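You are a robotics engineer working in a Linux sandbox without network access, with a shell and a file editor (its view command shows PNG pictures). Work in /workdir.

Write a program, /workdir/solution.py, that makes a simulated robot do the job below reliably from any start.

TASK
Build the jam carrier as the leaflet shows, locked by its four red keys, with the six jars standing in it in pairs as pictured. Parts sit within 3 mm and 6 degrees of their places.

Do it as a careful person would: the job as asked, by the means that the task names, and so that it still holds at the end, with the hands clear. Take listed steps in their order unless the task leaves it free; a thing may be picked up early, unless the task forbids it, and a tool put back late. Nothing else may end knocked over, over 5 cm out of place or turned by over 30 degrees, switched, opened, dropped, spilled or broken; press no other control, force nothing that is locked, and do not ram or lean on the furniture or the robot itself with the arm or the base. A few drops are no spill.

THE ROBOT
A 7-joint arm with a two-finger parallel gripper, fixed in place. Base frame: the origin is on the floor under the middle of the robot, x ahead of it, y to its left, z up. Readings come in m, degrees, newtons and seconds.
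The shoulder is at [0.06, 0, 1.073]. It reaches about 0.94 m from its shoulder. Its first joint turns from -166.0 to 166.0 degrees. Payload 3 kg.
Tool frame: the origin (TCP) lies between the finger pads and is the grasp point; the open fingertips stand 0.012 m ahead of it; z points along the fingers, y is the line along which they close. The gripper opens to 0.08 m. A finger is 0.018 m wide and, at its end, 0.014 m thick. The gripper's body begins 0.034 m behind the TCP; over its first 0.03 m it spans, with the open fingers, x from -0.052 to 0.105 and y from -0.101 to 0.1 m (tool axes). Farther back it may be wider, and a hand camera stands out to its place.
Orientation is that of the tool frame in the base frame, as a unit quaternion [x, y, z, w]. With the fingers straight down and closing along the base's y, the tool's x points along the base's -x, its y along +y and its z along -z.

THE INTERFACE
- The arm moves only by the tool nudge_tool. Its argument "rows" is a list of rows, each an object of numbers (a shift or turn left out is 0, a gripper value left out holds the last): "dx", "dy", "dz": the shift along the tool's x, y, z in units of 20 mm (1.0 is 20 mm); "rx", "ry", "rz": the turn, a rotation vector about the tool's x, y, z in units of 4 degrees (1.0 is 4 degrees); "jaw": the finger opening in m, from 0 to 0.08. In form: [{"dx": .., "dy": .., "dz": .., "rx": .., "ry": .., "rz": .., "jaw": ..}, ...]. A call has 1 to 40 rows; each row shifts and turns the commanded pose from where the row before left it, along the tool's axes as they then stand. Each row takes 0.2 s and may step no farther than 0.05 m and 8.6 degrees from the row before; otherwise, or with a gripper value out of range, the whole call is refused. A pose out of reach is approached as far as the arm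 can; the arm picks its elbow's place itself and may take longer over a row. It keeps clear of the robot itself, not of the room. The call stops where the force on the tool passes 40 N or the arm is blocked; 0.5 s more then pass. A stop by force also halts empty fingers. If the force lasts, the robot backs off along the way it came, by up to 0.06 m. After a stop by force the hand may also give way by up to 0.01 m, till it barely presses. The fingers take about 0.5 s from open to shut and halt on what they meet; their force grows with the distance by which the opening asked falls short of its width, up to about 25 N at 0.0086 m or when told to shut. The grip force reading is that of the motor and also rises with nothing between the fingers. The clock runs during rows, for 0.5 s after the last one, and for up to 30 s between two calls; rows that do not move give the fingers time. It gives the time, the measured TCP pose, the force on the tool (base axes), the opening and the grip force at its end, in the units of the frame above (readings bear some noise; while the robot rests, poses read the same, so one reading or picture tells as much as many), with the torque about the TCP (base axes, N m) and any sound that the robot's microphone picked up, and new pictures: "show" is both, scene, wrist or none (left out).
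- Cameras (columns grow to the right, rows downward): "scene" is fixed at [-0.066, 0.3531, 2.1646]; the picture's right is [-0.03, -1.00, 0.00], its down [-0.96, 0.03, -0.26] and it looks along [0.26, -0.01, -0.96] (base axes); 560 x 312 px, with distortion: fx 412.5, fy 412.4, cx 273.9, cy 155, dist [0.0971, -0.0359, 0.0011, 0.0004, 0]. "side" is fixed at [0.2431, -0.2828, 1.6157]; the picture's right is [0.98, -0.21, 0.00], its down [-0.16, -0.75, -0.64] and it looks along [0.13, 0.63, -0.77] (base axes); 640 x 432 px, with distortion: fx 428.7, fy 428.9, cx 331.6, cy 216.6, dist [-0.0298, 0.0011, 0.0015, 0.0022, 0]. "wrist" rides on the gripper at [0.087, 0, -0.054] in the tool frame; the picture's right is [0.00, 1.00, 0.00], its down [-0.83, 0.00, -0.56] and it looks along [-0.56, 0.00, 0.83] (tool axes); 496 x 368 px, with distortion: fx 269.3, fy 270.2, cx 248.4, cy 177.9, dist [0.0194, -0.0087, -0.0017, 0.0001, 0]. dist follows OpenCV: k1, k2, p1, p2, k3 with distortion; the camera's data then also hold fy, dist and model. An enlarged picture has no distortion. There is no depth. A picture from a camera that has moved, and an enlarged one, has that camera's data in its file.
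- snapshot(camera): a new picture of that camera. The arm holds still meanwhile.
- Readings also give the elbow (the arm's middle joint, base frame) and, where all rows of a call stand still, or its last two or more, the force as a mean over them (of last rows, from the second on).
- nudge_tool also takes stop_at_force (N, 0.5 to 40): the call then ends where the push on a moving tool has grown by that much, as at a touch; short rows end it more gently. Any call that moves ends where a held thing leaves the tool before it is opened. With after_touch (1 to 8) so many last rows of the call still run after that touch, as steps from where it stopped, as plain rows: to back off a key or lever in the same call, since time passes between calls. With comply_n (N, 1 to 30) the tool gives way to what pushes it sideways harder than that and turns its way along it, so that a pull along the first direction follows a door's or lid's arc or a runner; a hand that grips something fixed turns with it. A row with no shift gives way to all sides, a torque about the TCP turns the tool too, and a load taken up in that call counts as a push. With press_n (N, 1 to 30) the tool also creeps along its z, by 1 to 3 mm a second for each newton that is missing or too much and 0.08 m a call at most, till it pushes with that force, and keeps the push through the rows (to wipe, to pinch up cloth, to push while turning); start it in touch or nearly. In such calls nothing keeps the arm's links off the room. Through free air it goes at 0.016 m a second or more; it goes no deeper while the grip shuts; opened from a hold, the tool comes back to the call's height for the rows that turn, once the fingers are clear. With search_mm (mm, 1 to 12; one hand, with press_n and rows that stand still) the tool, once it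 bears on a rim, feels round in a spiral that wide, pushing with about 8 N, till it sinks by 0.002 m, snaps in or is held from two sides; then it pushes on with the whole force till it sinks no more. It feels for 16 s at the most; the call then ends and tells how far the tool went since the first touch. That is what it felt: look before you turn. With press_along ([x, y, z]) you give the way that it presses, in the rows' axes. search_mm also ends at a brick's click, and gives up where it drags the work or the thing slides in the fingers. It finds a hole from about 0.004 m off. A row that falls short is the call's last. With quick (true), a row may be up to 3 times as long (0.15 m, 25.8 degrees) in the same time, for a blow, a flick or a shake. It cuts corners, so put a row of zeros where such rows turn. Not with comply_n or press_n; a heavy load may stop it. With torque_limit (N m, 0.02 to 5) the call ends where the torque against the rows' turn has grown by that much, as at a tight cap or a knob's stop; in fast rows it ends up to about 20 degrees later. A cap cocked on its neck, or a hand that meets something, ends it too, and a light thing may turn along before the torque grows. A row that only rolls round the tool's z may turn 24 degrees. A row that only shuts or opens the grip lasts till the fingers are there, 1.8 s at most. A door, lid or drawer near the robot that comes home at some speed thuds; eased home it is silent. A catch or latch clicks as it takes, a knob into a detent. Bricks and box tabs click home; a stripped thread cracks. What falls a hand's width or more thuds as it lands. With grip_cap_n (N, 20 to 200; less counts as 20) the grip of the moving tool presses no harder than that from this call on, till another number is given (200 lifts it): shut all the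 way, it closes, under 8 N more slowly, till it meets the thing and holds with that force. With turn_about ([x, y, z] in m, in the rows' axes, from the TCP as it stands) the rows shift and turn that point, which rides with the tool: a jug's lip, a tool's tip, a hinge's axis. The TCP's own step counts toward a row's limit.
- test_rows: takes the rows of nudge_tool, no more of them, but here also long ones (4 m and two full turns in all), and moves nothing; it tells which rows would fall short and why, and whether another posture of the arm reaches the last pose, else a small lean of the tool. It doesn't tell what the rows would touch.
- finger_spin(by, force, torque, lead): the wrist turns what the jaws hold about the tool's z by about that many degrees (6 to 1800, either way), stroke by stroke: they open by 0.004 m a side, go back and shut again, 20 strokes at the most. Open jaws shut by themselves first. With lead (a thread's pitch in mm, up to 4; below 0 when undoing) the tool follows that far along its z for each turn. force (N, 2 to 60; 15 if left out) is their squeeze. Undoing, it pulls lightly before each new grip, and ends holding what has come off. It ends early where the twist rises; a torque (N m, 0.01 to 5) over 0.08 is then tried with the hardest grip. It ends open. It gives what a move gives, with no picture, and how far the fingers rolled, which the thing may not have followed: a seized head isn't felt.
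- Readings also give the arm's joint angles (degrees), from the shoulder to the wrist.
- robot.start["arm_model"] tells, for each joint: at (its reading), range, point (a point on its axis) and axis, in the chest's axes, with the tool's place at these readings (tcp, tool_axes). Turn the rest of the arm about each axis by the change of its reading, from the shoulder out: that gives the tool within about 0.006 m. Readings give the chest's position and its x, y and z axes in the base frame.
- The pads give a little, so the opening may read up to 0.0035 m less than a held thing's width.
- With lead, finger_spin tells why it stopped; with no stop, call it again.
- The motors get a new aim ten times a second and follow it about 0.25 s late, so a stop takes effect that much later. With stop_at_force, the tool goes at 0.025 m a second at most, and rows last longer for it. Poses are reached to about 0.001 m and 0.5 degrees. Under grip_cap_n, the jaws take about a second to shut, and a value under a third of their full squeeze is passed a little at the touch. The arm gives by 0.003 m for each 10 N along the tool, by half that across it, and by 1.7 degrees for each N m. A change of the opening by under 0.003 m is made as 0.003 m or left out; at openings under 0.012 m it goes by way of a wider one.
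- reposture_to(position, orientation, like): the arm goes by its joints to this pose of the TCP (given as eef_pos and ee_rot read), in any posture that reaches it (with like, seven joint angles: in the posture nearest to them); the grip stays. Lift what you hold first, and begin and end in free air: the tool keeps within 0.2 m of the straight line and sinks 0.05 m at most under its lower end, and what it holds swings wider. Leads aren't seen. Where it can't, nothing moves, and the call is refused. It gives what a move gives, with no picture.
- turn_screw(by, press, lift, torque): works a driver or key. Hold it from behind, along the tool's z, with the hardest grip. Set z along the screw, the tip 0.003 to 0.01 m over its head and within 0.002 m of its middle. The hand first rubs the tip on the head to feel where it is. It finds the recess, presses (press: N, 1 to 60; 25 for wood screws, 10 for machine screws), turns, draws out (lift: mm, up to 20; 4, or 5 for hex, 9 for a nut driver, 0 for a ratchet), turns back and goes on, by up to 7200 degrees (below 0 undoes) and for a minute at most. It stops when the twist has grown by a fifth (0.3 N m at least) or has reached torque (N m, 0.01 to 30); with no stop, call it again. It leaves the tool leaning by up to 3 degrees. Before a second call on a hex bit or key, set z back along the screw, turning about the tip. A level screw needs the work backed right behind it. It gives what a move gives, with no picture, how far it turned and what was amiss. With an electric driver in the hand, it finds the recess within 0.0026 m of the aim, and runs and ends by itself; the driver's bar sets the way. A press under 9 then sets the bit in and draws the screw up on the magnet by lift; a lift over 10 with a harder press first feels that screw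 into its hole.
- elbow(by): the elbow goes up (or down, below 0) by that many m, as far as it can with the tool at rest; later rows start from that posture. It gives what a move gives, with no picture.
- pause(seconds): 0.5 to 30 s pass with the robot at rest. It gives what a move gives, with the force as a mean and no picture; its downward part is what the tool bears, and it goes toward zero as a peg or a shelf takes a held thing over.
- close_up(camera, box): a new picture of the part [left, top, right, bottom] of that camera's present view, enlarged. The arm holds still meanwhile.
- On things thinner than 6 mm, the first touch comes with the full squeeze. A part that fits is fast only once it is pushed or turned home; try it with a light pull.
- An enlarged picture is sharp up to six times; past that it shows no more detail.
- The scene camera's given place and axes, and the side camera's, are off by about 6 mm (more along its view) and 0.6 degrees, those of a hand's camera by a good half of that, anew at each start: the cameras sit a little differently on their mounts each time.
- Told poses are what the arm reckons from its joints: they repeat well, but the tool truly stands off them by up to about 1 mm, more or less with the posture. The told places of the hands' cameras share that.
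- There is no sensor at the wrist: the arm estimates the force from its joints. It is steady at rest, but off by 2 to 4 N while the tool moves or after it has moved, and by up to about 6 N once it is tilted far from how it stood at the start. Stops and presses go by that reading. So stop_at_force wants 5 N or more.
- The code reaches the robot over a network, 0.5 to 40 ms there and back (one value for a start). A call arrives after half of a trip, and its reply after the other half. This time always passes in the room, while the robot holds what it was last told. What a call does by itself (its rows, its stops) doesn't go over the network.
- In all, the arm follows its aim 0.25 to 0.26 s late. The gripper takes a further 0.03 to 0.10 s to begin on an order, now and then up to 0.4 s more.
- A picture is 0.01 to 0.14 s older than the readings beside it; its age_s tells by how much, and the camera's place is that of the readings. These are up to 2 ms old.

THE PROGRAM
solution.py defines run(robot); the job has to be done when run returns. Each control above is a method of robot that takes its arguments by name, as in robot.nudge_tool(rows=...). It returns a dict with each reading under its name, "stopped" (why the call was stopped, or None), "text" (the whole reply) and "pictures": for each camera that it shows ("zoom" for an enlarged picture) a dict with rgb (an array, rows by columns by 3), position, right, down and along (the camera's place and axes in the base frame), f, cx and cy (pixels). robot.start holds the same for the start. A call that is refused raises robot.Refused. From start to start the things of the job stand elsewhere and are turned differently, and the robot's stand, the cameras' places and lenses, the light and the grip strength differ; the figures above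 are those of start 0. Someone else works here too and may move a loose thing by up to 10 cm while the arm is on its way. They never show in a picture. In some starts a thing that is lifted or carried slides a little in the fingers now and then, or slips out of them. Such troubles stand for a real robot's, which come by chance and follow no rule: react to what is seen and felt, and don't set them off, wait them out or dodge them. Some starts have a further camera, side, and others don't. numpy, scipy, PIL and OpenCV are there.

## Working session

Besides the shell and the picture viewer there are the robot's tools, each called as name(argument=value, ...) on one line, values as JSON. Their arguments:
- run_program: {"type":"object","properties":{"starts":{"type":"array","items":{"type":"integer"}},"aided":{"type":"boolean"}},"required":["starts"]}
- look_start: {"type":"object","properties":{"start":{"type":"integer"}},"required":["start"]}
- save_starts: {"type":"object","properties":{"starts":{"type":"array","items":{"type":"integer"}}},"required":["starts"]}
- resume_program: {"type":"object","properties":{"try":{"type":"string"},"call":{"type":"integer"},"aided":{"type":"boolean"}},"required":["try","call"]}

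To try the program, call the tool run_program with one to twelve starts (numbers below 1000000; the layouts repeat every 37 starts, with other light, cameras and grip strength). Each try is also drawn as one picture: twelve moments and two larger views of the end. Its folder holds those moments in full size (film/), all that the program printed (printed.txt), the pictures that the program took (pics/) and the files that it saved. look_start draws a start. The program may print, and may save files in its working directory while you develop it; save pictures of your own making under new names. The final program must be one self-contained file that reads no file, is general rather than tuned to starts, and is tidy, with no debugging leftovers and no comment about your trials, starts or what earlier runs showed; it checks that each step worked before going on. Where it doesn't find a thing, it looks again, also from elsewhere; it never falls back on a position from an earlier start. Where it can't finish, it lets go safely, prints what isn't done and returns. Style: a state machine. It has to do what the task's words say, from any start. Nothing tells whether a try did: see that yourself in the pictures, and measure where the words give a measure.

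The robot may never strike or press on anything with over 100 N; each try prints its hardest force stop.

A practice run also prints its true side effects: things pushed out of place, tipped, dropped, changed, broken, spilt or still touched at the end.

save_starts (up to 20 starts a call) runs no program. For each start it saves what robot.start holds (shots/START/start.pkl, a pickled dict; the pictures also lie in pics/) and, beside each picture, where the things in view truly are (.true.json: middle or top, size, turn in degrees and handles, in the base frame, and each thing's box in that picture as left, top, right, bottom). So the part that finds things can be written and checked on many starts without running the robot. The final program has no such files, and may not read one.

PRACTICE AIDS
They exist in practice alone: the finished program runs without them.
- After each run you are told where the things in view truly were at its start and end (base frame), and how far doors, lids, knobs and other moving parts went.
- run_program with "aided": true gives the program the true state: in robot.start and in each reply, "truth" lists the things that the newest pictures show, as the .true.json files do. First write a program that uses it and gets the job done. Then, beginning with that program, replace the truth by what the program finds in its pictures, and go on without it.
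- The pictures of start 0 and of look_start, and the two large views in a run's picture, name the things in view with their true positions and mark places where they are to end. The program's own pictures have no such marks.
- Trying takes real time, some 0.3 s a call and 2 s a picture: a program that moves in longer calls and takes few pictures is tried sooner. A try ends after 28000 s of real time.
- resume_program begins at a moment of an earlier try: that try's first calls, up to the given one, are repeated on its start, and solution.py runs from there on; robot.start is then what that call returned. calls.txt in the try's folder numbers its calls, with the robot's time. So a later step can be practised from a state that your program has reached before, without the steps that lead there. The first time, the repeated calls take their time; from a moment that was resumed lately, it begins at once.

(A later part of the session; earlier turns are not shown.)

run_program(starts=[1,2,4,5,6,9,18])

```text
start 1: the program ran to its end; ended at 548 s after 415 calls; force stops 0; side effects: none; picture: runs/025_start1/film.png
truly, at the start (base frame, m): carrier floor middle [0.364, 0.428, 0.752], turned -38.0 degrees; carrier end middle [0.329, 0.677, 0.827], turned -42.0 degrees; carrier side middle [0.13, 0.69, 0.771], turned -46.0 degrees; short divider middle [0.023, 0.685, 0.766], turned -46.0 degrees; carrier end middle [0.362, 0.715, 0.827], turned -42.0 degrees; carrier side middle [0.159, 0.717, 0.771], turned -46.0 degrees; short divider middle [0.122, 0.583, 0.766], turned -46.0 degrees; long divider middle [0.102, 0.662, 0.769], turned -46.0 degrees; handle bar middle [0.653, 0.524, 0.748], turned -51.0 degrees; wooden key middle [0.504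, 0.215, 0.763], turned -50.0 degrees; wooden key middle [0.614, 0.234, 0.759], turned -150.0 degrees; wooden key middle [0.569, 0.139, 0.763], turned -50.0 degrees; wooden key middle [0.602, 0.101, 0.763], turned -50.0 degrees; damson jam jar middle [0.843, 0.406, 0.777], turned 149.0 degrees; damson jam jar middle [0.562, 0.478, 0.777], turned -145.0 degrees; quince jam jar middle [0.762, 0.252, 0.777], turned -162.0 degrees
truly, at the end (base frame, m): carrier floor middle [0.44, 0.42, 0.752], turned -38.0 degrees; carrier end middle [0.515, 0.361, 0.819], turned 52.0 degrees; carrier side middle [0.4, 0.369, 0.787], turned -38.0 degrees; short divider middle [0.464, 0.401, 0.782], turned 52.0 degrees; carrier end middle [0.364, 0.479, 0.819], turned -128.0 degrees; carrier side middle [0.479, 0.471, 0.787], turned 142.0 degrees; short divider middle [0.415, 0.438, 0.782], turned 52.0 degrees; long divider middle [0.44, 0.42, 0.779], turned 142.0 degrees; handle bar middle [0.653, 0.524, 0.748], turned -51.0 degrees; wooden key middle [0.504, 0.215, 0.763], turned -50.0 degrees; wooden key middle [0.525, 0.353, 0.763], turned 142.0 degrees; wooden key middle [0.354, 0.487, 0.763], turned 142.0 degrees; wooden key middle [0.601, 0.1, 0.763], turned -50.0 degrees; damson jam jar middle [0.843, 0.406, 0.777], turned 149.0 degrees; damson jam jar middle [0.749, 0.089, 0.777], turned 110.0 degrees; quince jam jar middle [0.762, 0.252, 0.777], turned -162.0 degrees
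steps left 8 troubles 1

start 2: the program ran to its end; ended at 923 s after 690 calls; force stops 0; side effects: none; picture: runs/025_start2/film.png
truly, at the start (base frame, m): carrier floor middle [0.511, -0.33, 0.752], turned -57.0 degrees; carrier end middle [0.715, -0.249, 0.827], turned -124.0 degrees; carrier side middle [0.645, -0.079, 0.771], turned -140.0 degrees; short divider middle [0.649, 0.027, 0.766], turned -140.0 degrees; carrier end middle [0.756, -0.278, 0.827], turned -124.0 degrees; carrier side middle [0.671, -0.11, 0.771], turned -140.0 degrees; short divider middle [0.539, -0.063, 0.766], turned -140.0 degrees; long divider middle [0.62, -0.049, 0.769], turned -140.0 degrees; handle bar middle [0.285, -0.278, 0.748], turned -141.0 degrees; wooden key middle [0.305, -0.487, 0.759], turned -108.0 degrees; wooden key middle [0.277, -0.383, 0.759], turned -158.0 degrees; wooden key middle [0.073, -0.484, 0.759], turned 61.0 degrees; wooden key middle [0.127, -0.573, 0.748], turned 76.0 degrees; damson jam jar middle [0.419, -0.662, 0.777], turned 123.0 degrees; damson jam jar middle [0.382, -0.409, 0.777], turned -57.0 degrees; quince jam jar middle [0.264, -0.669, 0.777], turned -104.0 degrees
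truly, at the end (base frame, m): carrier floor middle [0.523, -0.461, 0.752], turned -118.0 degrees; carrier end middle [0.478, -0.545, 0.819], turned 152.0 degrees; carrier side middle [0.467, -0.431, 0.787], turned -118.0 degrees; short divider middle [0.51, -0.488, 0.782], turned -28.0 degrees; carrier end middle [0.568, -0.376, 0.819], turned 152.0 degrees; carrier side middle [0.58, -0.491, 0.787], turned 62.0 degrees; short divider middle [0.538, -0.434, 0.782], turned 152.0 degrees; long divider middle [0.523, -0.461, 0.779], turned 62.0 degrees; handle bar middle [0.285, -0.278, 0.748], turned -141.0 degrees; wooden key middle [0.305, -0.487, 0.759], turned -108.0 degrees; wooden key middle [0.277, -0.383, 0.759], turned -158.0 degrees; wooden key middle [0.574, -0.365, 0.763], turned -118.0 degrees; wooden key middle [0.471, -0.557, 0.763], turned -118.0 degrees; damson jam jar middle [0.35, -0.635, 0.777], turned 119.0 degrees; damson jam jar middle [0.382, -0.409, 0.777], turned -57.0 degrees; quince jam jar middle [0.264, -0.669, 0.777], turned -104.0 degrees
steps left 8 troubles 7

start 4: the program ran to its end; ended at 1142 s after 807 calls; force stops 0; side effects: none; picture: runs/025_start4/film.png
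truly, at the start (base frame, m): carrier floor middle [0.534, 0.508, 0.752], turned 133.0 degrees; carrier end middle [0.354, 0.66, 0.827], turned -45.0 degrees; carrier side middle [0.198, 0.614, 0.771], turned -50.0 degrees; short divider middle [0.092, 0.616, 0.766], turned -50.0 degrees; carrier end middle [0.39, 0.695, 0.827], turned -45.0 degrees; carrier side middle [0.229, 0.64, 0.771], turned -50.0 degrees; short divider middle [0.183, 0.508, 0.766], turned -50.0 degrees; long divider middle [0.168, 0.588, 0.769], turned -50.0 degrees; handle bar middle [0.409, 0.352, 0.748], turned -174.0 degrees; wooden key middle [0.467, 0.245, 0.759], turned -59.0 degrees; wooden key middle [0.51, 0.111, 0.759], turned 58.0 degrees; wooden key middle [0.514, 0.072, 0.759], turned -83.0 degrees; wooden key middle [0.687, 0.106, 0.759], turned -137.0 degrees; damson jam jar middle [0.723, 0.219, 0.777], turned -94.0 degrees; damson jam jar middle [0.574, 0.279, 0.777], turned -133.0 degrees; quince jam jar middle [0.696, 0.019, 0.777], turned -35.0 degrees
truly, at the end (base frame, m): carrier floor middle [0.619, 0.419, 0.752], turned 135.0 degrees; carrier end middle [0.686, 0.352, 0.819], turned 45.0 degrees; carrier side middle [0.574, 0.374, 0.787], turned 135.0 degrees; short divider middle [0.642, 0.397, 0.782], turned 45.0 degrees; carrier end middle [0.554, 0.486, 0.82], turned -135.0 degrees; carrier side middle [0.666, 0.464, 0.787], turned 135.0 degrees; short divider middle [0.599, 0.441, 0.782], turned -135.0 degrees; long divider middle [0.62, 0.419, 0.779], turned 135.0 degrees; handle bar middle [0.409, 0.352, 0.748], turned -174.0 degrees; wooden key middle [0.467, 0.245, 0.759], turned -59.0 degrees; wooden key middle [0.696, 0.341, 0.763], turned -45.0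 degrees; wooden key middle [0.543, 0.497, 0.763], turned 135.0 degrees; wooden key middle [0.687, 0.106, 0.759], turned -137.0 degrees; damson jam jar middle [0.726, 0.188, 0.777], turned -109.0 degrees; damson jam jar middle [0.8, 0.113, 0.777], turned -34.0 degrees; quince jam jar middle [0.696, 0.019, 0.777], turned -35.0 degrees
steps left 8 troubles 4

start 5: the program ran to its end; ended at 1298 s after 825 calls; force stops 0; side effects: none; picture: runs/025_start5/film.png
truly, at the start (base frame, m): carrier floor middle [0.44, 0.484, 0.752], turned 136.0 degrees; carrier end middle [0.254, 0.722, 0.827], turned -32.0 degrees; carrier side middle [0.109, 0.682, 0.771], turned -40.0 degrees; short divider middle [0.003, 0.666, 0.766], turned -40.0 degrees; carrier end middle [0.28, 0.765, 0.827], turned -32.0 degrees; carrier side middle [0.135, 0.712, 0.771], turned -40.0 degrees; short divider middle [0.113, 0.575, 0.766], turned -40.0 degrees; long divider middle [0.084, 0.651, 0.769], turned -40.0 degrees; handle bar middle [0.279, 0.374, 0.748], turned -44.0 degrees; wooden key middle [0.556, 0.263, 0.759], turned 126.0 degrees; wooden key middle [0.391, 0.266, 0.759], turned 69.0 degrees; wooden key middle [0.496, 0.306, 0.759], turned 53.0 degrees; wooden key middle [0.565, 0.089, 0.763], turned -45.0 degrees; damson jam jar middle [0.679, 0.278, 0.777], turned -80.0 degrees; damson jam jar middle [0.623, 0.342, 0.777], turned 47.0 degrees; quince jam jar middle [0.721, 0.131, 0.777], turned 118.0 degrees
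truly, at the end (base frame, m): carrier floor middle [0.458, 0.501, 0.752], turned 146.0 degrees; carrier end middle [0.537, 0.448, 0.819], turned 56.0 degrees; carrier side middle [0.422, 0.448, 0.787], turned 146.0 degrees; short divider middle [0.432, 0.518, 0.782], turned -124.0 degrees; carrier end middle [0.379, 0.554, 0.819], turned -124.0 degrees; carrier side middle [0.494, 0.554, 0.787], turned 146.0 degrees; short divider middle [0.352, 0.613, 0.742], turned 51.0 degrees; long divider middle [0.457, 0.501, 0.779], turned -34.0 degrees; handle bar middle [0.279, 0.374, 0.748], turned -44.0 degrees; wooden key middle [0.556, 0.263, 0.759], turned 126.0 degrees; wooden key middle [0.548, 0.44, 0.763], turned -34.0 degrees; wooden key middle [0.496, 0.306, 0.759], turned 53.0 degrees; wooden key middle [0.368, 0.562, 0.763], turned 146.0 degrees; damson jam jar middle [0.679, 0.278, 0.777], turned -80.0 degrees; damson jam jar middle [0.776, 0.215, 0.777], turned -176.0 degrees; quince jam jar middle [0.721, 0.131, 0.777], turned 118.0 degrees
Stopped because no way is found to bring the short divider to its place. Not done: short divider, quince jar, quince jar, damson jar, damson jar, tomato jar, tomato jar, key, key, bar
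steps left 9 troubles 16

start 6: the program ran to its end; ended at 868 s after 537 calls; force stops 0; side effects: none; picture: runs/025_start6/film.png
truly, at the start (base frame, m): carrier floor middle [0.304, 0.483, 0.752], turned -42.0 degrees; carrier end middle [0.174, 0.718, 0.827], turned -27.0 degrees; carrier side middle [0.02, 0.598, 0.771], turned -49.0 degrees; short divider middle [-0.087, 0.6, 0.766], turned -49.0 degrees; carrier end middle [0.197, 0.763, 0.827], turned -27.0 degrees; carrier side middle [0.05, 0.624, 0.771], turned -49.0 degrees; short divider middle [0.006, 0.492, 0.766], turned -49.0 degrees; long divider middle [-0.01, 0.572, 0.769], turned -49.0 degrees; handle bar middle [0.216, 0.359, 0.748], turned 115.0 degrees; wooden key middle [0.397, 0.246, 0.762], turned -53.0 degrees; wooden key middle [0.485, 0.224, 0.759], turned 30.0 degrees; wooden key middle [0.448, 0.132, 0.763], turned -53.0 degrees; wooden key middle [0.642, 0.105, 0.759], turned 80.0 degrees; damson jam jar middle [0.72, 0.401, 0.777], turned -89.0 degrees; damson jam jar middle [0.494, 0.338, 0.777], turned 84.0 degrees; quince jam jar middle [0.673, 0.28, 0.777], turned 116.0 degrees
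truly, at the end (base frame, m): carrier floor middle [0.362, 0.539, 0.752], turned -32.0 degrees; carrier end middle [0.442, 0.489, 0.819], turned 58.0 degrees; carrier side middle [0.328, 0.485, 0.787], turned 148.0 degrees; short divider middle [0.336, 0.554, 0.782], turned -122.0 degrees; carrier end middle [0.281, 0.589, 0.82], turned -122.0 degrees; carrier side middle [0.395, 0.593, 0.787], turned 148.0 degrees; short divider middle [0.237, 0.499, 0.742], turned 144.0 degrees; long divider middle [0.362, 0.538, 0.779], turned 148.0 degrees; handle bar middle [0.216, 0.359, 0.748], turned 115.0 degrees; wooden key middle [0.397, 0.246, 0.762], turned -53.0 degrees; wooden key middle [0.485, 0.224, 0.759], turned 30.0 degrees; wooden key middle [0.269, 0.596, 0.763], turned 149.0 degrees; wooden key middle [0.455, 0.482, 0.763], turned 148.0 degrees; damson jam jar middle [0.72, 0.401, 0.777], turned -89.0 degrees; damson jam jar middle [0.494, 0.338, 0.777], turned 84.0 degrees; quince jam jar middle [0.673, 0.28, 0.777], turned 116.0 degrees
Stopped because no way is found to bring the short divider to its place. Not done: short divider, quince jar, quince jar, damson jar, damson jar, tomato jar, tomato jar, key, key, bar
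steps left 9 troubles 10

start 9: the program ran to its end; ended at 484 s after 243 calls; force stops 0; side effects: none; picture: runs/025_start9/film.png
truly, at the start (base frame, m): carrier floor middle [0.446, 0.519, 0.752], turned 107.0 degrees; carrier end middle [0.239, 0.775, 0.827], turned -56.0 degrees; carrier side middle [0.125, 0.67, 0.771], turned -54.0 degrees; short divider middle [0.018, 0.681, 0.766], turned -54.0 degrees; carrier end middle [0.281, 0.802, 0.827], turned -56.0 degrees; carrier side middle [0.157, 0.694, 0.771], turned -54.0 degrees; short divider middle [0.101, 0.566, 0.766], turned -54.0 degrees; long divider middle [0.092, 0.647, 0.769], turned -54.0 degrees; handle bar middle [0.265, 0.346, 0.748], turned -45.0 degrees; wooden key middle [0.401, 0.243, 0.759], turned -108.0 degrees; wooden key middle [0.495, 0.191, 0.763], turned -47.0 degrees; wooden key middle [0.571, 0.181, 0.759], turned -36.0 degrees; wooden key middle [0.614, 0.048, 0.759], turned -32.0 degrees; damson jam jar middle [0.786, 0.376, 0.777], turned -46.0 degrees; damson jam jar middle [0.558, 0.292, 0.777], turned 52.0 degrees; quince jam jar middle [0.681, 0.181, 0.777], turned -54.0 degrees
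truly, at the end (base frame, m): carrier floor middle [0.498, 0.504, 0.752], turned 158.0 degrees; carrier end middle [0.48, 0.596, 0.766], turned 43.0 degrees; carrier side middle [0.125, 0.67, 0.771], turned -54.0 degrees; short divider middle [0.018, 0.681, 0.766], turned -54.0 degrees; carrier end middle [0.586, 0.468, 0.819], turned -112.0 degrees; carrier side middle [0.157, 0.694, 0.771], turned -54.0 degrees; short divider middle [0.101, 0.566, 0.766], turned -54.0 degrees; long divider middle [0.092, 0.647, 0.769], turned -54.0 degrees; handle bar middle [0.265, 0.346, 0.748], turned -45.0 degrees; wooden key middle [0.401, 0.243, 0.759], turned -108.0 degrees; wooden key middle [0.495, 0.191, 0.763], turned -47.0 degrees; wooden key middle [0.571, 0.181, 0.759], turned -36.0 degrees; wooden key middle [0.614, 0.048, 0.759], turned -32.0 degrees; damson jam jar middle [0.786, 0.376, 0.777], turned -46.0 degrees; damson jam jar middle [0.558, 0.292, 0.777], turned 52.0 degrees; quince jam jar middle [0.681, 0.181, 0.777], turned -54.0 degrees
Stopped because no way is found to bring the end to its place. Not done: end, key, key, side, side, long divider, short divider, short divider, quince jar, quince jar, damson jar, damson jar, tomato jar, tomato jar, key, key, bar
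steps left 16 troubles 9

start 18: the program ran to its end; ended at 850 s after 640 calls; force stops 0; side effects: none; picture: runs/025_start18/film.png
truly, at the start (base frame, m): carrier floor middle [0.665, 0.067, 0.752], turned 4.0 degrees; carrier end middle [0.717, 0.271, 0.827], turned -73.0 degrees; carrier side middle [0.577, 0.36, 0.771], turned -93.0 degrees; short divider middle [0.5, 0.435, 0.766], turned -93.0 degrees; carrier end middle [0.765, 0.286, 0.827], turned -73.0 degrees; carrier side middle [0.617, 0.359, 0.771], turned -93.0 degrees; short divider middle [0.493, 0.293, 0.766], turned -93.0 degrees; long divider middle [0.537, 0.362, 0.769], turned -93.0 degrees; handle bar middle [0.442, 0.027, 0.748], turned -95.0 degrees; wooden key middle [0.591, -0.23, 0.759], turned -30.0 degrees; wooden key middle [0.49, -0.128, 0.759], turned -85.0 degrees; wooden key middle [0.45, -0.276, 0.759], turned 123.0 degrees; wooden key middle [0.49, -0.375, 0.763], turned -90.0 degrees; damson jam jar middle [0.67, -0.297, 0.777], turned -136.0 degrees; damson jam jar middle [0.586, -0.109, 0.777], turned -116.0 degrees; quince jam jar middle [0.584, -0.42, 0.777], turned -94.0 degrees
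truly, at the end (base frame, m): carrier floor middle [0.723, -0.001, 0.752], turned -76.0 degrees; carrier end middle [0.7, 0.091, 0.82], turned -166.0 degrees; carrier side middle [0.785, 0.014, 0.787], turned 104.0 degrees; short divider middle [0.716, 0.028, 0.782], turned 14.0 degrees; carrier end middle [0.746, -0.094, 0.819], turned 14.0 degrees; carrier side middle [0.661, -0.016, 0.787], turned 104.0 degrees; short divider middle [0.73, -0.031, 0.782], turned 14.0 degrees; long divider middle [0.723, -0.001, 0.779], turned 104.0 degrees; handle bar middle [0.442, 0.027, 0.748], turned -95.0 degrees; wooden key middle [0.749, -0.107, 0.763], turned -76.0 degrees; wooden key middle [0.697, 0.105, 0.763], turned -76.0 degrees; wooden key middle [0.45, -0.276, 0.759], turned 123.0 degrees; wooden key middle [0.49, -0.375, 0.763], turned -90.0 degrees; damson jam jar middle [0.67, -0.297, 0.777], turned -136.0 degrees; damson jam jar middle [0.586, -0.109, 0.777], turned -116.0 degrees; quince jam jar middle [0.584, -0.42, 0.777], turned -94.0 degrees
steps left 8 troubles 3
```

```bash
cd /workdir && cat tools/tr.sh; for s in 1 2 4 5 6 9 18; do echo "== $s"; grep -v "FOUND key" runs/025_start$s/log.txt | grep "TROUBLE\|INJECT\|FOUND\|STOP\|== slot_in\|== set_down end\|SOUND\|REFUSED" | grep -v "on purpose" | cut -c1-150; done
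```

```text
#!/bin/bash
# tr.sh RUNDIR : troubles only
grep -E "TROUBLE|STOP|REFUSED|SOUND|PRINT|INJECT|FOUND" $1/log.txt | sed 's/ q \[.*//; s/the commanded pose.*//; s/the force on the tool/F/' | cut -c1-${2:-140} | uniq | head -${3:-40}
== 1
INJECT long divider lowest 39 in carrier [414.9 16.8 60.9] gap 0.0
FOUND long divider [94, 95, 96] (array([102.1, 662.3, 769.5]), 'up', array([-0., -0., 1.]))
FOUND long divider [97, 98] (array([101.5, 662. , 770.2]), 'up', array([0., -0., 1.]))
== 2
TROUBLE the quince jar is not where it was call 58 pic 25
FOUND quince jar [26, 27, 28] (array([405.1, -587.4, 776.7]), 'up', array([-0., 0., 1.]))
FOUND quince jar [29, 30] (array([405.3, -586.9, 776.8]), 'up', array([0., 0., 1.]))
INJECT end lowest 50 in carrier [267.2 -124.7 127.9] gap 0.0
FOUND end [59, 60] (array([755.8, -277.5, 827.9]), 'up', array([-0., 0., 1.]))
FOUND end [61, 62] (array([755.8, -277.5, 828.3]), 'up', array([-0., -0., 1.]))
STOP nudge_tool stopped in row 3: the force on the tool changed by as much as was asked; the commanded pose now lies on the row's line, as far along a
TROUBLE the side does not go in call 397 pic 126
STOP nudge_tool stopped in row 3: the force on the tool changed by as much as was asked; the commanded pose now lies on the row's line, as far along a
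TROUBLE the side does not go in call 416 pic 133
STOP nudge_tool stopped in row 3: the force on the tool changed by as much as was asked; the commanded pose now lies on the row's line, as far along a
TROUBLE the side does not go in call 437 pic 140
== slot_in side call 441 t 599.1 cpu 108 mb 392 q [-32. 32. 20. 115. -19. 38. -39.]
INJECT long divider lowest 59 in carrier [112.9 191.9 79.2] gap 0.0
FOUND long divider [160, 161, 162] (array([421.7, -228.3, 760.7]), 'up', array([0., 0., 1.]))
FOUND long divider [163, 164] (array([422.7, -227.9, 758.4]), 'up', array([0., 0., 1.]))
INJECT short divider lowest 100 in carrier [29.2 61. 116.9] gap 0.0
FOUND short divider [181, 182, 183] (array([435.6, -384.8, 790.9]), 'up', array([-0.7, 0. , 0.8]))
FOUND short divider [184, 185] (array([436. , -384.1, 791.7]), 'up', array([-0.7, 0. , 0.8]))
== 4
STOP nudge_tool stopped in row 6: the force on the tool changed by as much as was asked; the commanded pose now lies on the row's line, as far along a
TROUBLE the key is not where it was call 310 pic 95
REFUSED reposture_to it found no way there; nothing moved [-1.3541876133965545, -46.31730280887852, 46.81192820067941, 160.31437476889562, 49.22545319
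REFUSED reposture_to it found no way there; nothing moved [-2.117345843334707, -47.20553286996282, 48.22795863511073, 160.26403934244058, 48.654630684
REFUSED reposture_to it found no way there; nothing moved [-2.8685013141275775, -48.07979307385297, 49.62171810189718, 160.21449557881053, 48.09278592
REFUSED reposture_to it found no way there; nothing moved [-3.608639366120162, -48.941230245519804, 50.99503488757496, 160.16567848817172, 47.53918190
REFUSED reposture_to it found no way there; nothing moved [-4.337935941157529, -49.79004916141686, 52.34823545001026, 160.1175764659742, 46.9936870323
REFUSED reposture_to it found no way there; nothing moved [-5.057257964482531, -50.62725882469866, 53.682928358016326, 160.07013233265798, 46.45565286
REFUSED reposture_to it found no way there; nothing moved [-5.767083148008096, -51.45341523812447, 55.0, 160.02331457990417, 45.924722083249094, 66.50
STOP nudge_tool stopped in row 6: the force on the tool changed by as much as was asked; the commanded pose now lies on the row's line, as far along a
INJECT side lowest 96 in carrier [323.2 137.3 118.4] gap 0.0
FOUND side [122, 123, 124] (array([258.2, 584.8, 770.3]), 'up', array([-0. , 0.2, 1.]))
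FOUND side [125, 126] (array([258.4, 585.2, 770.9]), 'up', array([-0. , 0.2, 1.]))
== slot_in side call 454 t 610.6 cpu 107 mb 294 q [60. 28. 11. 120. -10. 33. -51.]
INJECT short divider lowest 167 in carrier [323.7 128.8 203.1] gap 0.0
FOUND short divider [173, 174, 175] (array([305.7, 470.9, 783.1]), 'up', array([0.6, 0.7, -0.4]))
FOUND short divider [176, 177] (array([303.6, 468.7, 783.9]), 'up', array([-0.6, -0.7, -0.4]))
== slot_in short divider call 637 t 869.2 cpu 146 mb 294 q [75. 33. 2. 112. -107. 29. -46.]
FOUND short divider [188, 189] (array([242.6, 651.7, 805.1]), 'up', array([0.9, 0.3, 0.]))
INJECT short divider lowest 49 in carrier [496.6 215.4 87.2] gap 0.0
FOUND short divider [204, 205, 206] (array([121.1, 606. , 764.1]), 'up', array([0., -1., -0.]))
FOUND short divider [207, 208] (array([120.6, 606.9, 763.8]), 'up', array([-0., -1., 0.]))
== slot_in short divider call 742 t 1044.6 cpu 188 mb 294 q [88. 33. 2. 126. -130. 76. -17.]
FOUND short divider [219, 220] (array([216.6, 631.2, 804.2]), 'up', array([0.9, -0.3, 0.]))
== 5
INJECT end lowest 49 in carrier [-123.2 1.9 128.9] gap 0.0
FOUND end [33, 34, 35] (array([447.9, 479. , 769.4]), 'up', array([-0., 1., 0.]))
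FOUND end [36, 37] (array([447.2, 479.2, 769.2]), 'up', array([-0., 1., 0.]))
== set_down end call 121 t 213.2 cpu 70 mb 391 q [80. 13. -1. 150. -130. 79. -103.]
INJECT side lowest 74 in carrier [277.6 104.1 98.5] gap 0.0
FOUND side [90, 91, 92] (array([126.6, 596.9, 770.8]), 'up', array([0. , 0.4, 0.9]))
FOUND side [93, 94] (array([126.3, 596.8, 771.7]), 'up', array([0. , 0.4, 0.9]))
== slot_in side call 319 t 468.9 cpu 113 mb 391 q [70. 35. 11. 106. -10. 39. -53.]
SOUND ['heard: thud']
INJECT short divider lowest 206 in carrier [140.8 68.6 264.4] gap 0.0
FOUND short divider [141, 142] (array([352. , 613.1, 741.6]), 'up', array([0., 1., 0.]))
FOUND short divider [143, 144] (array([351.8, 613.1, 742.8]), 'up', array([-0., 1., -0.]))
STOP nudge_tool stopped in row 4: the arm was blocked; the commanded pose is now the measured one | clock: 712.6 eef_pos: [0.4136, 0.491, 0.8694] ee_r
TROUBLE the hand did not get through: stopped in row 4: the arm was blocked; the commanded pose is now the measured one call 494 pic 152
TROUBLE the hand did not get through: None call 517 pic 156
== slot_in short divider call 523 t 760.4 cpu 140 mb 391 q [80. 32. -1. 116. 88. 42. 44.]
STOP nudge_tool stopped in row 12: the held thing left the tool; the commanded pose is now the measured one | clock: 808.5 eef_pos: [0.2744, 0.5749, 1
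SOUND ['heard: thud']
TROUBLE the arm was stopped on its way: stopped in row 12: the held thing left the tool; the commanded pose is now the measured one call 549 pic 164
FOUND short divider [165, 166] (array([278.8, 585.4, 742.4]), 'up', array([-0., 1., -0.]))
FOUND short divider [167, 168] (array([279.3, 585.1, 744.3]), 'up', array([-0., 1., -0.]))
STOP nudge_tool stopped in row 10: the force on the tool changed by as much as was asked; the commanded pose now lies on the row's line, as far along 
== slot_in short divider call 583 t 856.9 cpu 157 mb 391 q [62. 64. 35. 60. -14. 88. -140.]
TROUBLE the hand did not get through: None call 584 pic 174
STOP reposture_to the held thing left the tool; the commanded pose is now the measured one | clock: 871.5 eef_pos: [0.2514, 0.4627, 0.8238] ee_rot: [-
TROUBLE the arm was stopped on its way: the held thing left the tool; the commanded pose is now the measured one call 593 pic 174
FOUND short divider [175, 176, 177] (array([277. , 494.1, 742.]), 'up', array([-0., 1., -0.]))
FOUND short divider [178, 179] (array([277.1, 493.7, 742.6]), 'up', array([-0., 1., 0.]))
STOP nudge_tool stopped in row 10: the force on the tool changed by as much as was asked; the commanded pose now lies on the row's line, as far along 
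== slot_in short divider call 626 t 919.5 cpu 162 mb 391 q [95. 38. 2. 116. -132. 73. -20.]
FOUND short divider [190, 191] (array([123.2, 698.1, 805.2]), 'up', array([0.9, 0.3, 0.]))
TROUBLE no way is found to bring the short divider to its place call 695 pic 201
FOUND short divider [202, 203, 204] (array([352.3, 613.3, 741.8]), 'up', array([-0., 1., -0.]))
FOUND short divider [205, 206] (array([351.6, 612.9, 742.6]), 'up', array([-0., 1., -0.]))
TROUBLE no way is found to bring the short divider to its place call 711 pic 208
FOUND short divider [209, 210, 211] (array([352.2, 613. , 741.6]), 'up', array([-0., 1., -0.]))
FOUND short divider [212, 213] (array([351.8, 613.2, 742.6]), 'up', array([-0., 1., -0.]))
TROUBLE no way is found to bring the short divider to its place call 727 pic 215
FOUND short divider [216, 217, 218] (array([352.1, 612.9, 741.8]), 'up', array([-0., 1., -0.]))
FOUND short divider [219, 220] (array([351.9, 613.2, 742.5]), 'up', array([-0., 1., -0.]))
TROUBLE no way is found to bring the short divider to its place call 743 pic 222
FOUND short divider [223, 224, 225] (array([351.7, 612.8, 742.1]), 'up', array([-0., 1., -0.]))
FOUND short divider [226, 227] (array([352.1, 612.9, 742.7]), 'up', array([-0., 1., -0.]))
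TROUBLE no way is found to bring the short divider to its place call 759 pic 229
FOUND short divider [230, 231, 232] (array([352. , 612.9, 742.]), 'up', array([-0., 1., -0.]))
FOUND short divider [233, 234] (array([351.9, 613.5, 741.4]), 'up', array([0., 1., -0.]))
TROUBLE no way is found to bring the short divider to its place call 775 pic 236
FOUND short divider [237, 238, 239] (array([352.4, 612.6, 742.1]), 'up', array([-0., 1., -0.]))
FOUND short divider [240, 241] (array([351.7, 613.6, 742.2]), 'up', array([-0., 1., -0.]))
TROUBLE no way is found to bring the short divider to its place call 791 pic 243
FOUND short divider [244, 245, 246] (array([352.2, 612.9, 742.4]), 'up', array([-0., 1., -0.]))
FOUND short divider [247, 248] (array([351.7, 612.9, 742.7]), 'up', array([-0., 1., -0.]))
TROUBLE no way is found to bring the short divider to its place call 807 pic 250
FOUND short divider [251, 252, 253] (array([351.9, 613.1, 741.9]), 'up', array([-0., 1., -0.]))
FOUND short divider [254, 255] (array([352. , 613.1, 742.4]), 'up', array([-0., 1., -0.]))
== 6
TROUBLE the long divider does not go in call 292 pic 89
INJECT short divider lowest 95 in carrier [58. 86.2 144.6] gap 0.0
FOUND short divider [103, 104, 105] (array([237.1, 499.4, 741.7]), 'up', array([-0., 1., -0.]))
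FOUND short divider [106, 107] (array([236.7, 499.3, 742.6]), 'up', array([-0., 1., -0.]))
TROUBLE no way is found to bring the short divider to its place call 407 pic 119
FOUND short divider [120, 121, 122] (array([237.3, 499.1, 742.4]), 'up', array([-0., 1., -0.]))
FOUND short divider [123, 124] (array([237. , 499.3, 742.3]), 'up', array([-0., 1., -0.]))
TROUBLE no way is found to bring the short divider to its place call 423 pic 126
FOUND short divider [127, 128, 129] (array([237.3, 499.1, 741.7]), 'up', array([-0., 1., -0.]))
FOUND short divider [130, 131] (array([236.9, 499.5, 742.3]), 'up', array([0., 1., -0.]))
TROUBLE no way is found to bring the short divider to its place call 439 pic 133
FOUND short divider [134, 135, 136] (array([237. , 499.1, 742.]), 'up', array([-0., 1., -0.]))
FOUND short divider [137, 138] (array([237.1, 499.2, 742.2]), 'up', array([-0., 1., -0.]))
TROUBLE no way is found to bring the short divider to its place call 455 pic 140
FOUND short divider [141, 142, 143] (array([237.3, 499.2, 741.7]), 'up', array([-0., 1., -0.]))
FOUND short divider [144, 145] (array([237.4, 499.5, 741.9]), 'up', array([-0., 1., -0.]))
TROUBLE no way is found to bring the short divider to its place call 471 pic 147
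FOUND short divider [148, 149, 150] (array([237.2, 499.1, 742.]), 'up', array([-0., 1., -0.]))
FOUND short divider [151, 152] (array([237. , 499.1, 742.3]), 'up', array([-0., 1., -0.]))
TROUBLE no way is found to bring the short divider to its place call 487 pic 154
FOUND short divider [155, 156, 157] (array([237.6, 499.2, 741.9]), 'up', array([-0., 1., -0.]))
FOUND short divider [158, 159] (array([237. , 498.8, 743.2]), 'up', array([-0., 1., -0.]))
TROUBLE no way is found to bring the short divider to its place call 503 pic 161
FOUND short divider [162, 163, 164] (array([237.5, 499.3, 741.6]), 'up', array([-0., 1., -0.]))
FOUND short divider [165, 166] (array([237.2, 498.9, 742.7]), 'up', array([-0., 1., -0.]))
TROUBLE no way is found to bring the short divider to its place call 519 pic 168
FOUND short divider [169, 170, 171] (array([237.2, 499.2, 741.8]), 'up', array([-0., 1., 0.]))
FOUND short divider [172, 173] (array([236.6, 499. , 742.4]), 'up', array([-0., 1., -0.]))
== 9
INJECT end lowest 49 in carrier [-69. -21.7 131.5] gap 0.0
FOUND end [25, 26, 27] (array([481.5, 589.7, 766.5]), 'up', array([-0.3, -0.9, -0.1]))
FOUND end [28, 29] (array([481.5, 589.7, 766.]), 'up', array([-0.3, -0.9, -0.1]))
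TROUBLE no way is found to bring the end to its place call 129 pic 42
FOUND end [43, 44] (array([479.4, 594.9, 765.5]), 'up', array([0.3, 0.9, -0.1]))
FOUND end [45, 46] (array([479.1, 594.8, 765.6]), 'up', array([0.3, 0.9, -0.1]))
TROUBLE no way is found to bring the end to its place call 143 pic 48
FOUND end [49, 50] (array([479. , 595.3, 765.4]), 'up', array([-0.3, -0.9, -0.1]))
FOUND end [51, 52] (array([478.9, 594.8, 765.9]), 'up', array([-0.3, -0.9, -0.1]))
TROUBLE no way is found to bring the end to its place call 157 pic 54
FOUND end [55, 56] (array([479.3, 594.6, 765.8]), 'up', array([0.3, 0.9, -0.1]))
FOUND end [57, 58] (array([478.9, 594.9, 766.2]), 'up', array([0.3, 0.9, -0.1]))
TROUBLE no way is found to bring the end to its place call 171 pic 60
FOUND end [61, 62] (array([479.1, 594.4, 765.9]), 'up', array([0.3, 0.9, -0.1]))
FOUND end [63, 64] (array([478.9, 594.5, 766.4]), 'up', array([-0.3, -0.9, -0.1]))
TROUBLE no way is found to bring the end to its place call 185 pic 66
FOUND end [67, 68] (array([479.3, 594.7, 765.8]), 'up', array([0.3, 0.9, -0.1]))
FOUND end [69, 70] (array([479.1, 594.9, 766.2]), 'up', array([0.3, 0.9, -0.1]))
TROUBLE no way is found to bring the end to its place call 199 pic 72
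FOUND end [73, 74] (array([479.2, 594.8, 765.4]), 'up', array([0.3, 0.9, -0.1]))
FOUND end [75, 76] (array([479. , 594.5, 766.9]), 'up', array([0.3, 0.9, -0.1]))
TROUBLE no way is found to bring the end to its place call 213 pic 78
FOUND end [79, 80] (array([479.2, 594.5, 765.7]), 'up', array([0.3, 0.9, -0.1]))
FOUND end [81, 82] (array([478.9, 594.7, 766.4]), 'up', array([-0.3, -0.9, -0.1]))
TROUBLE no way is found to bring the end to its place call 227 pic 84
FOUND end [85, 86] (array([479.1, 594.9, 765.7]), 'up', array([0.3, 0.9, -0.1]))
FOUND end [87, 88] (array([479.1, 594.8, 766.4]), 'up', array([0.3, 0.9, -0.1]))
== 18
INJECT side lowest 176 in carrier [-76.2 87.9 199.7] gap 0.0
FOUND side [83, 84] (array([785.9, 142.9, 767.9]), 'up', array([0.1, 1. , -0.]))
FOUND side [85, 86] (array([786.2, 143.8, 768.8]), 'up', array([0.1, 1. , -0.]))
== slot_in side call 330 t 442.3 cpu 76 mb 296 q [25. 27. -6. 114. -19. -2. 23.]
FOUND side [97, 98] (array([732.1, 275.2, 860.]), 'up', array([1. , 0.1, 0.]))
INJECT side lowest 42 in carrier [-373.5 -14. 63.8] gap 0.0
FOUND side [113, 114, 115] (array([618.2, 358.4, 766.4]), 'up', array([0., -0., 1.]))
FOUND side [116, 117] (array([617.5, 358.1, 770.9]), 'up', array([0., 0., 1.]))
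INJECT long divider lowest 118 in carrier [-33.6 -135.9 139.2] gap 0.0
FOUND long divider [135, 136, 137] (array([552.7, 31.7, 760.5]), 'up', array([-0., 0., 1.]))
FOUND long divider [138, 139] (array([553.2, 32.2, 759.6]), 'up', array([-0., 0., 1.]))
== slot_in long divider call 512 t 693.4 cpu 113 mb 296 q [44. 43. 1. 91. -21. 71. -31.]
```

```bash
cd /workdir && ls && wc -l src/*.py && ls runs | tail -30
```

```text
exp
pics
runs
shots
solution.py
src
start0
tools
   289 src/a_geometry.py
   376 src/b_vision.py
   264 src/c_arm.py
   248 src/d_world.py
   440 src/e_plan.py
   713 src/f_job.py
  2330 total
020_start9
021_start12
021_start13
021_start17
021_start19
021_start2
021_start4
021_start5
022_start10
022_start11
022_start14
022_start15
022_start3
022_start7
022_start8
023_start10
023_start11
023_start14
023_start15
023_start16
023_start7
023_start8
024_start7
025_start1
025_start18
025_start2
025_start4
025_start5
025_start6
025_start9
```

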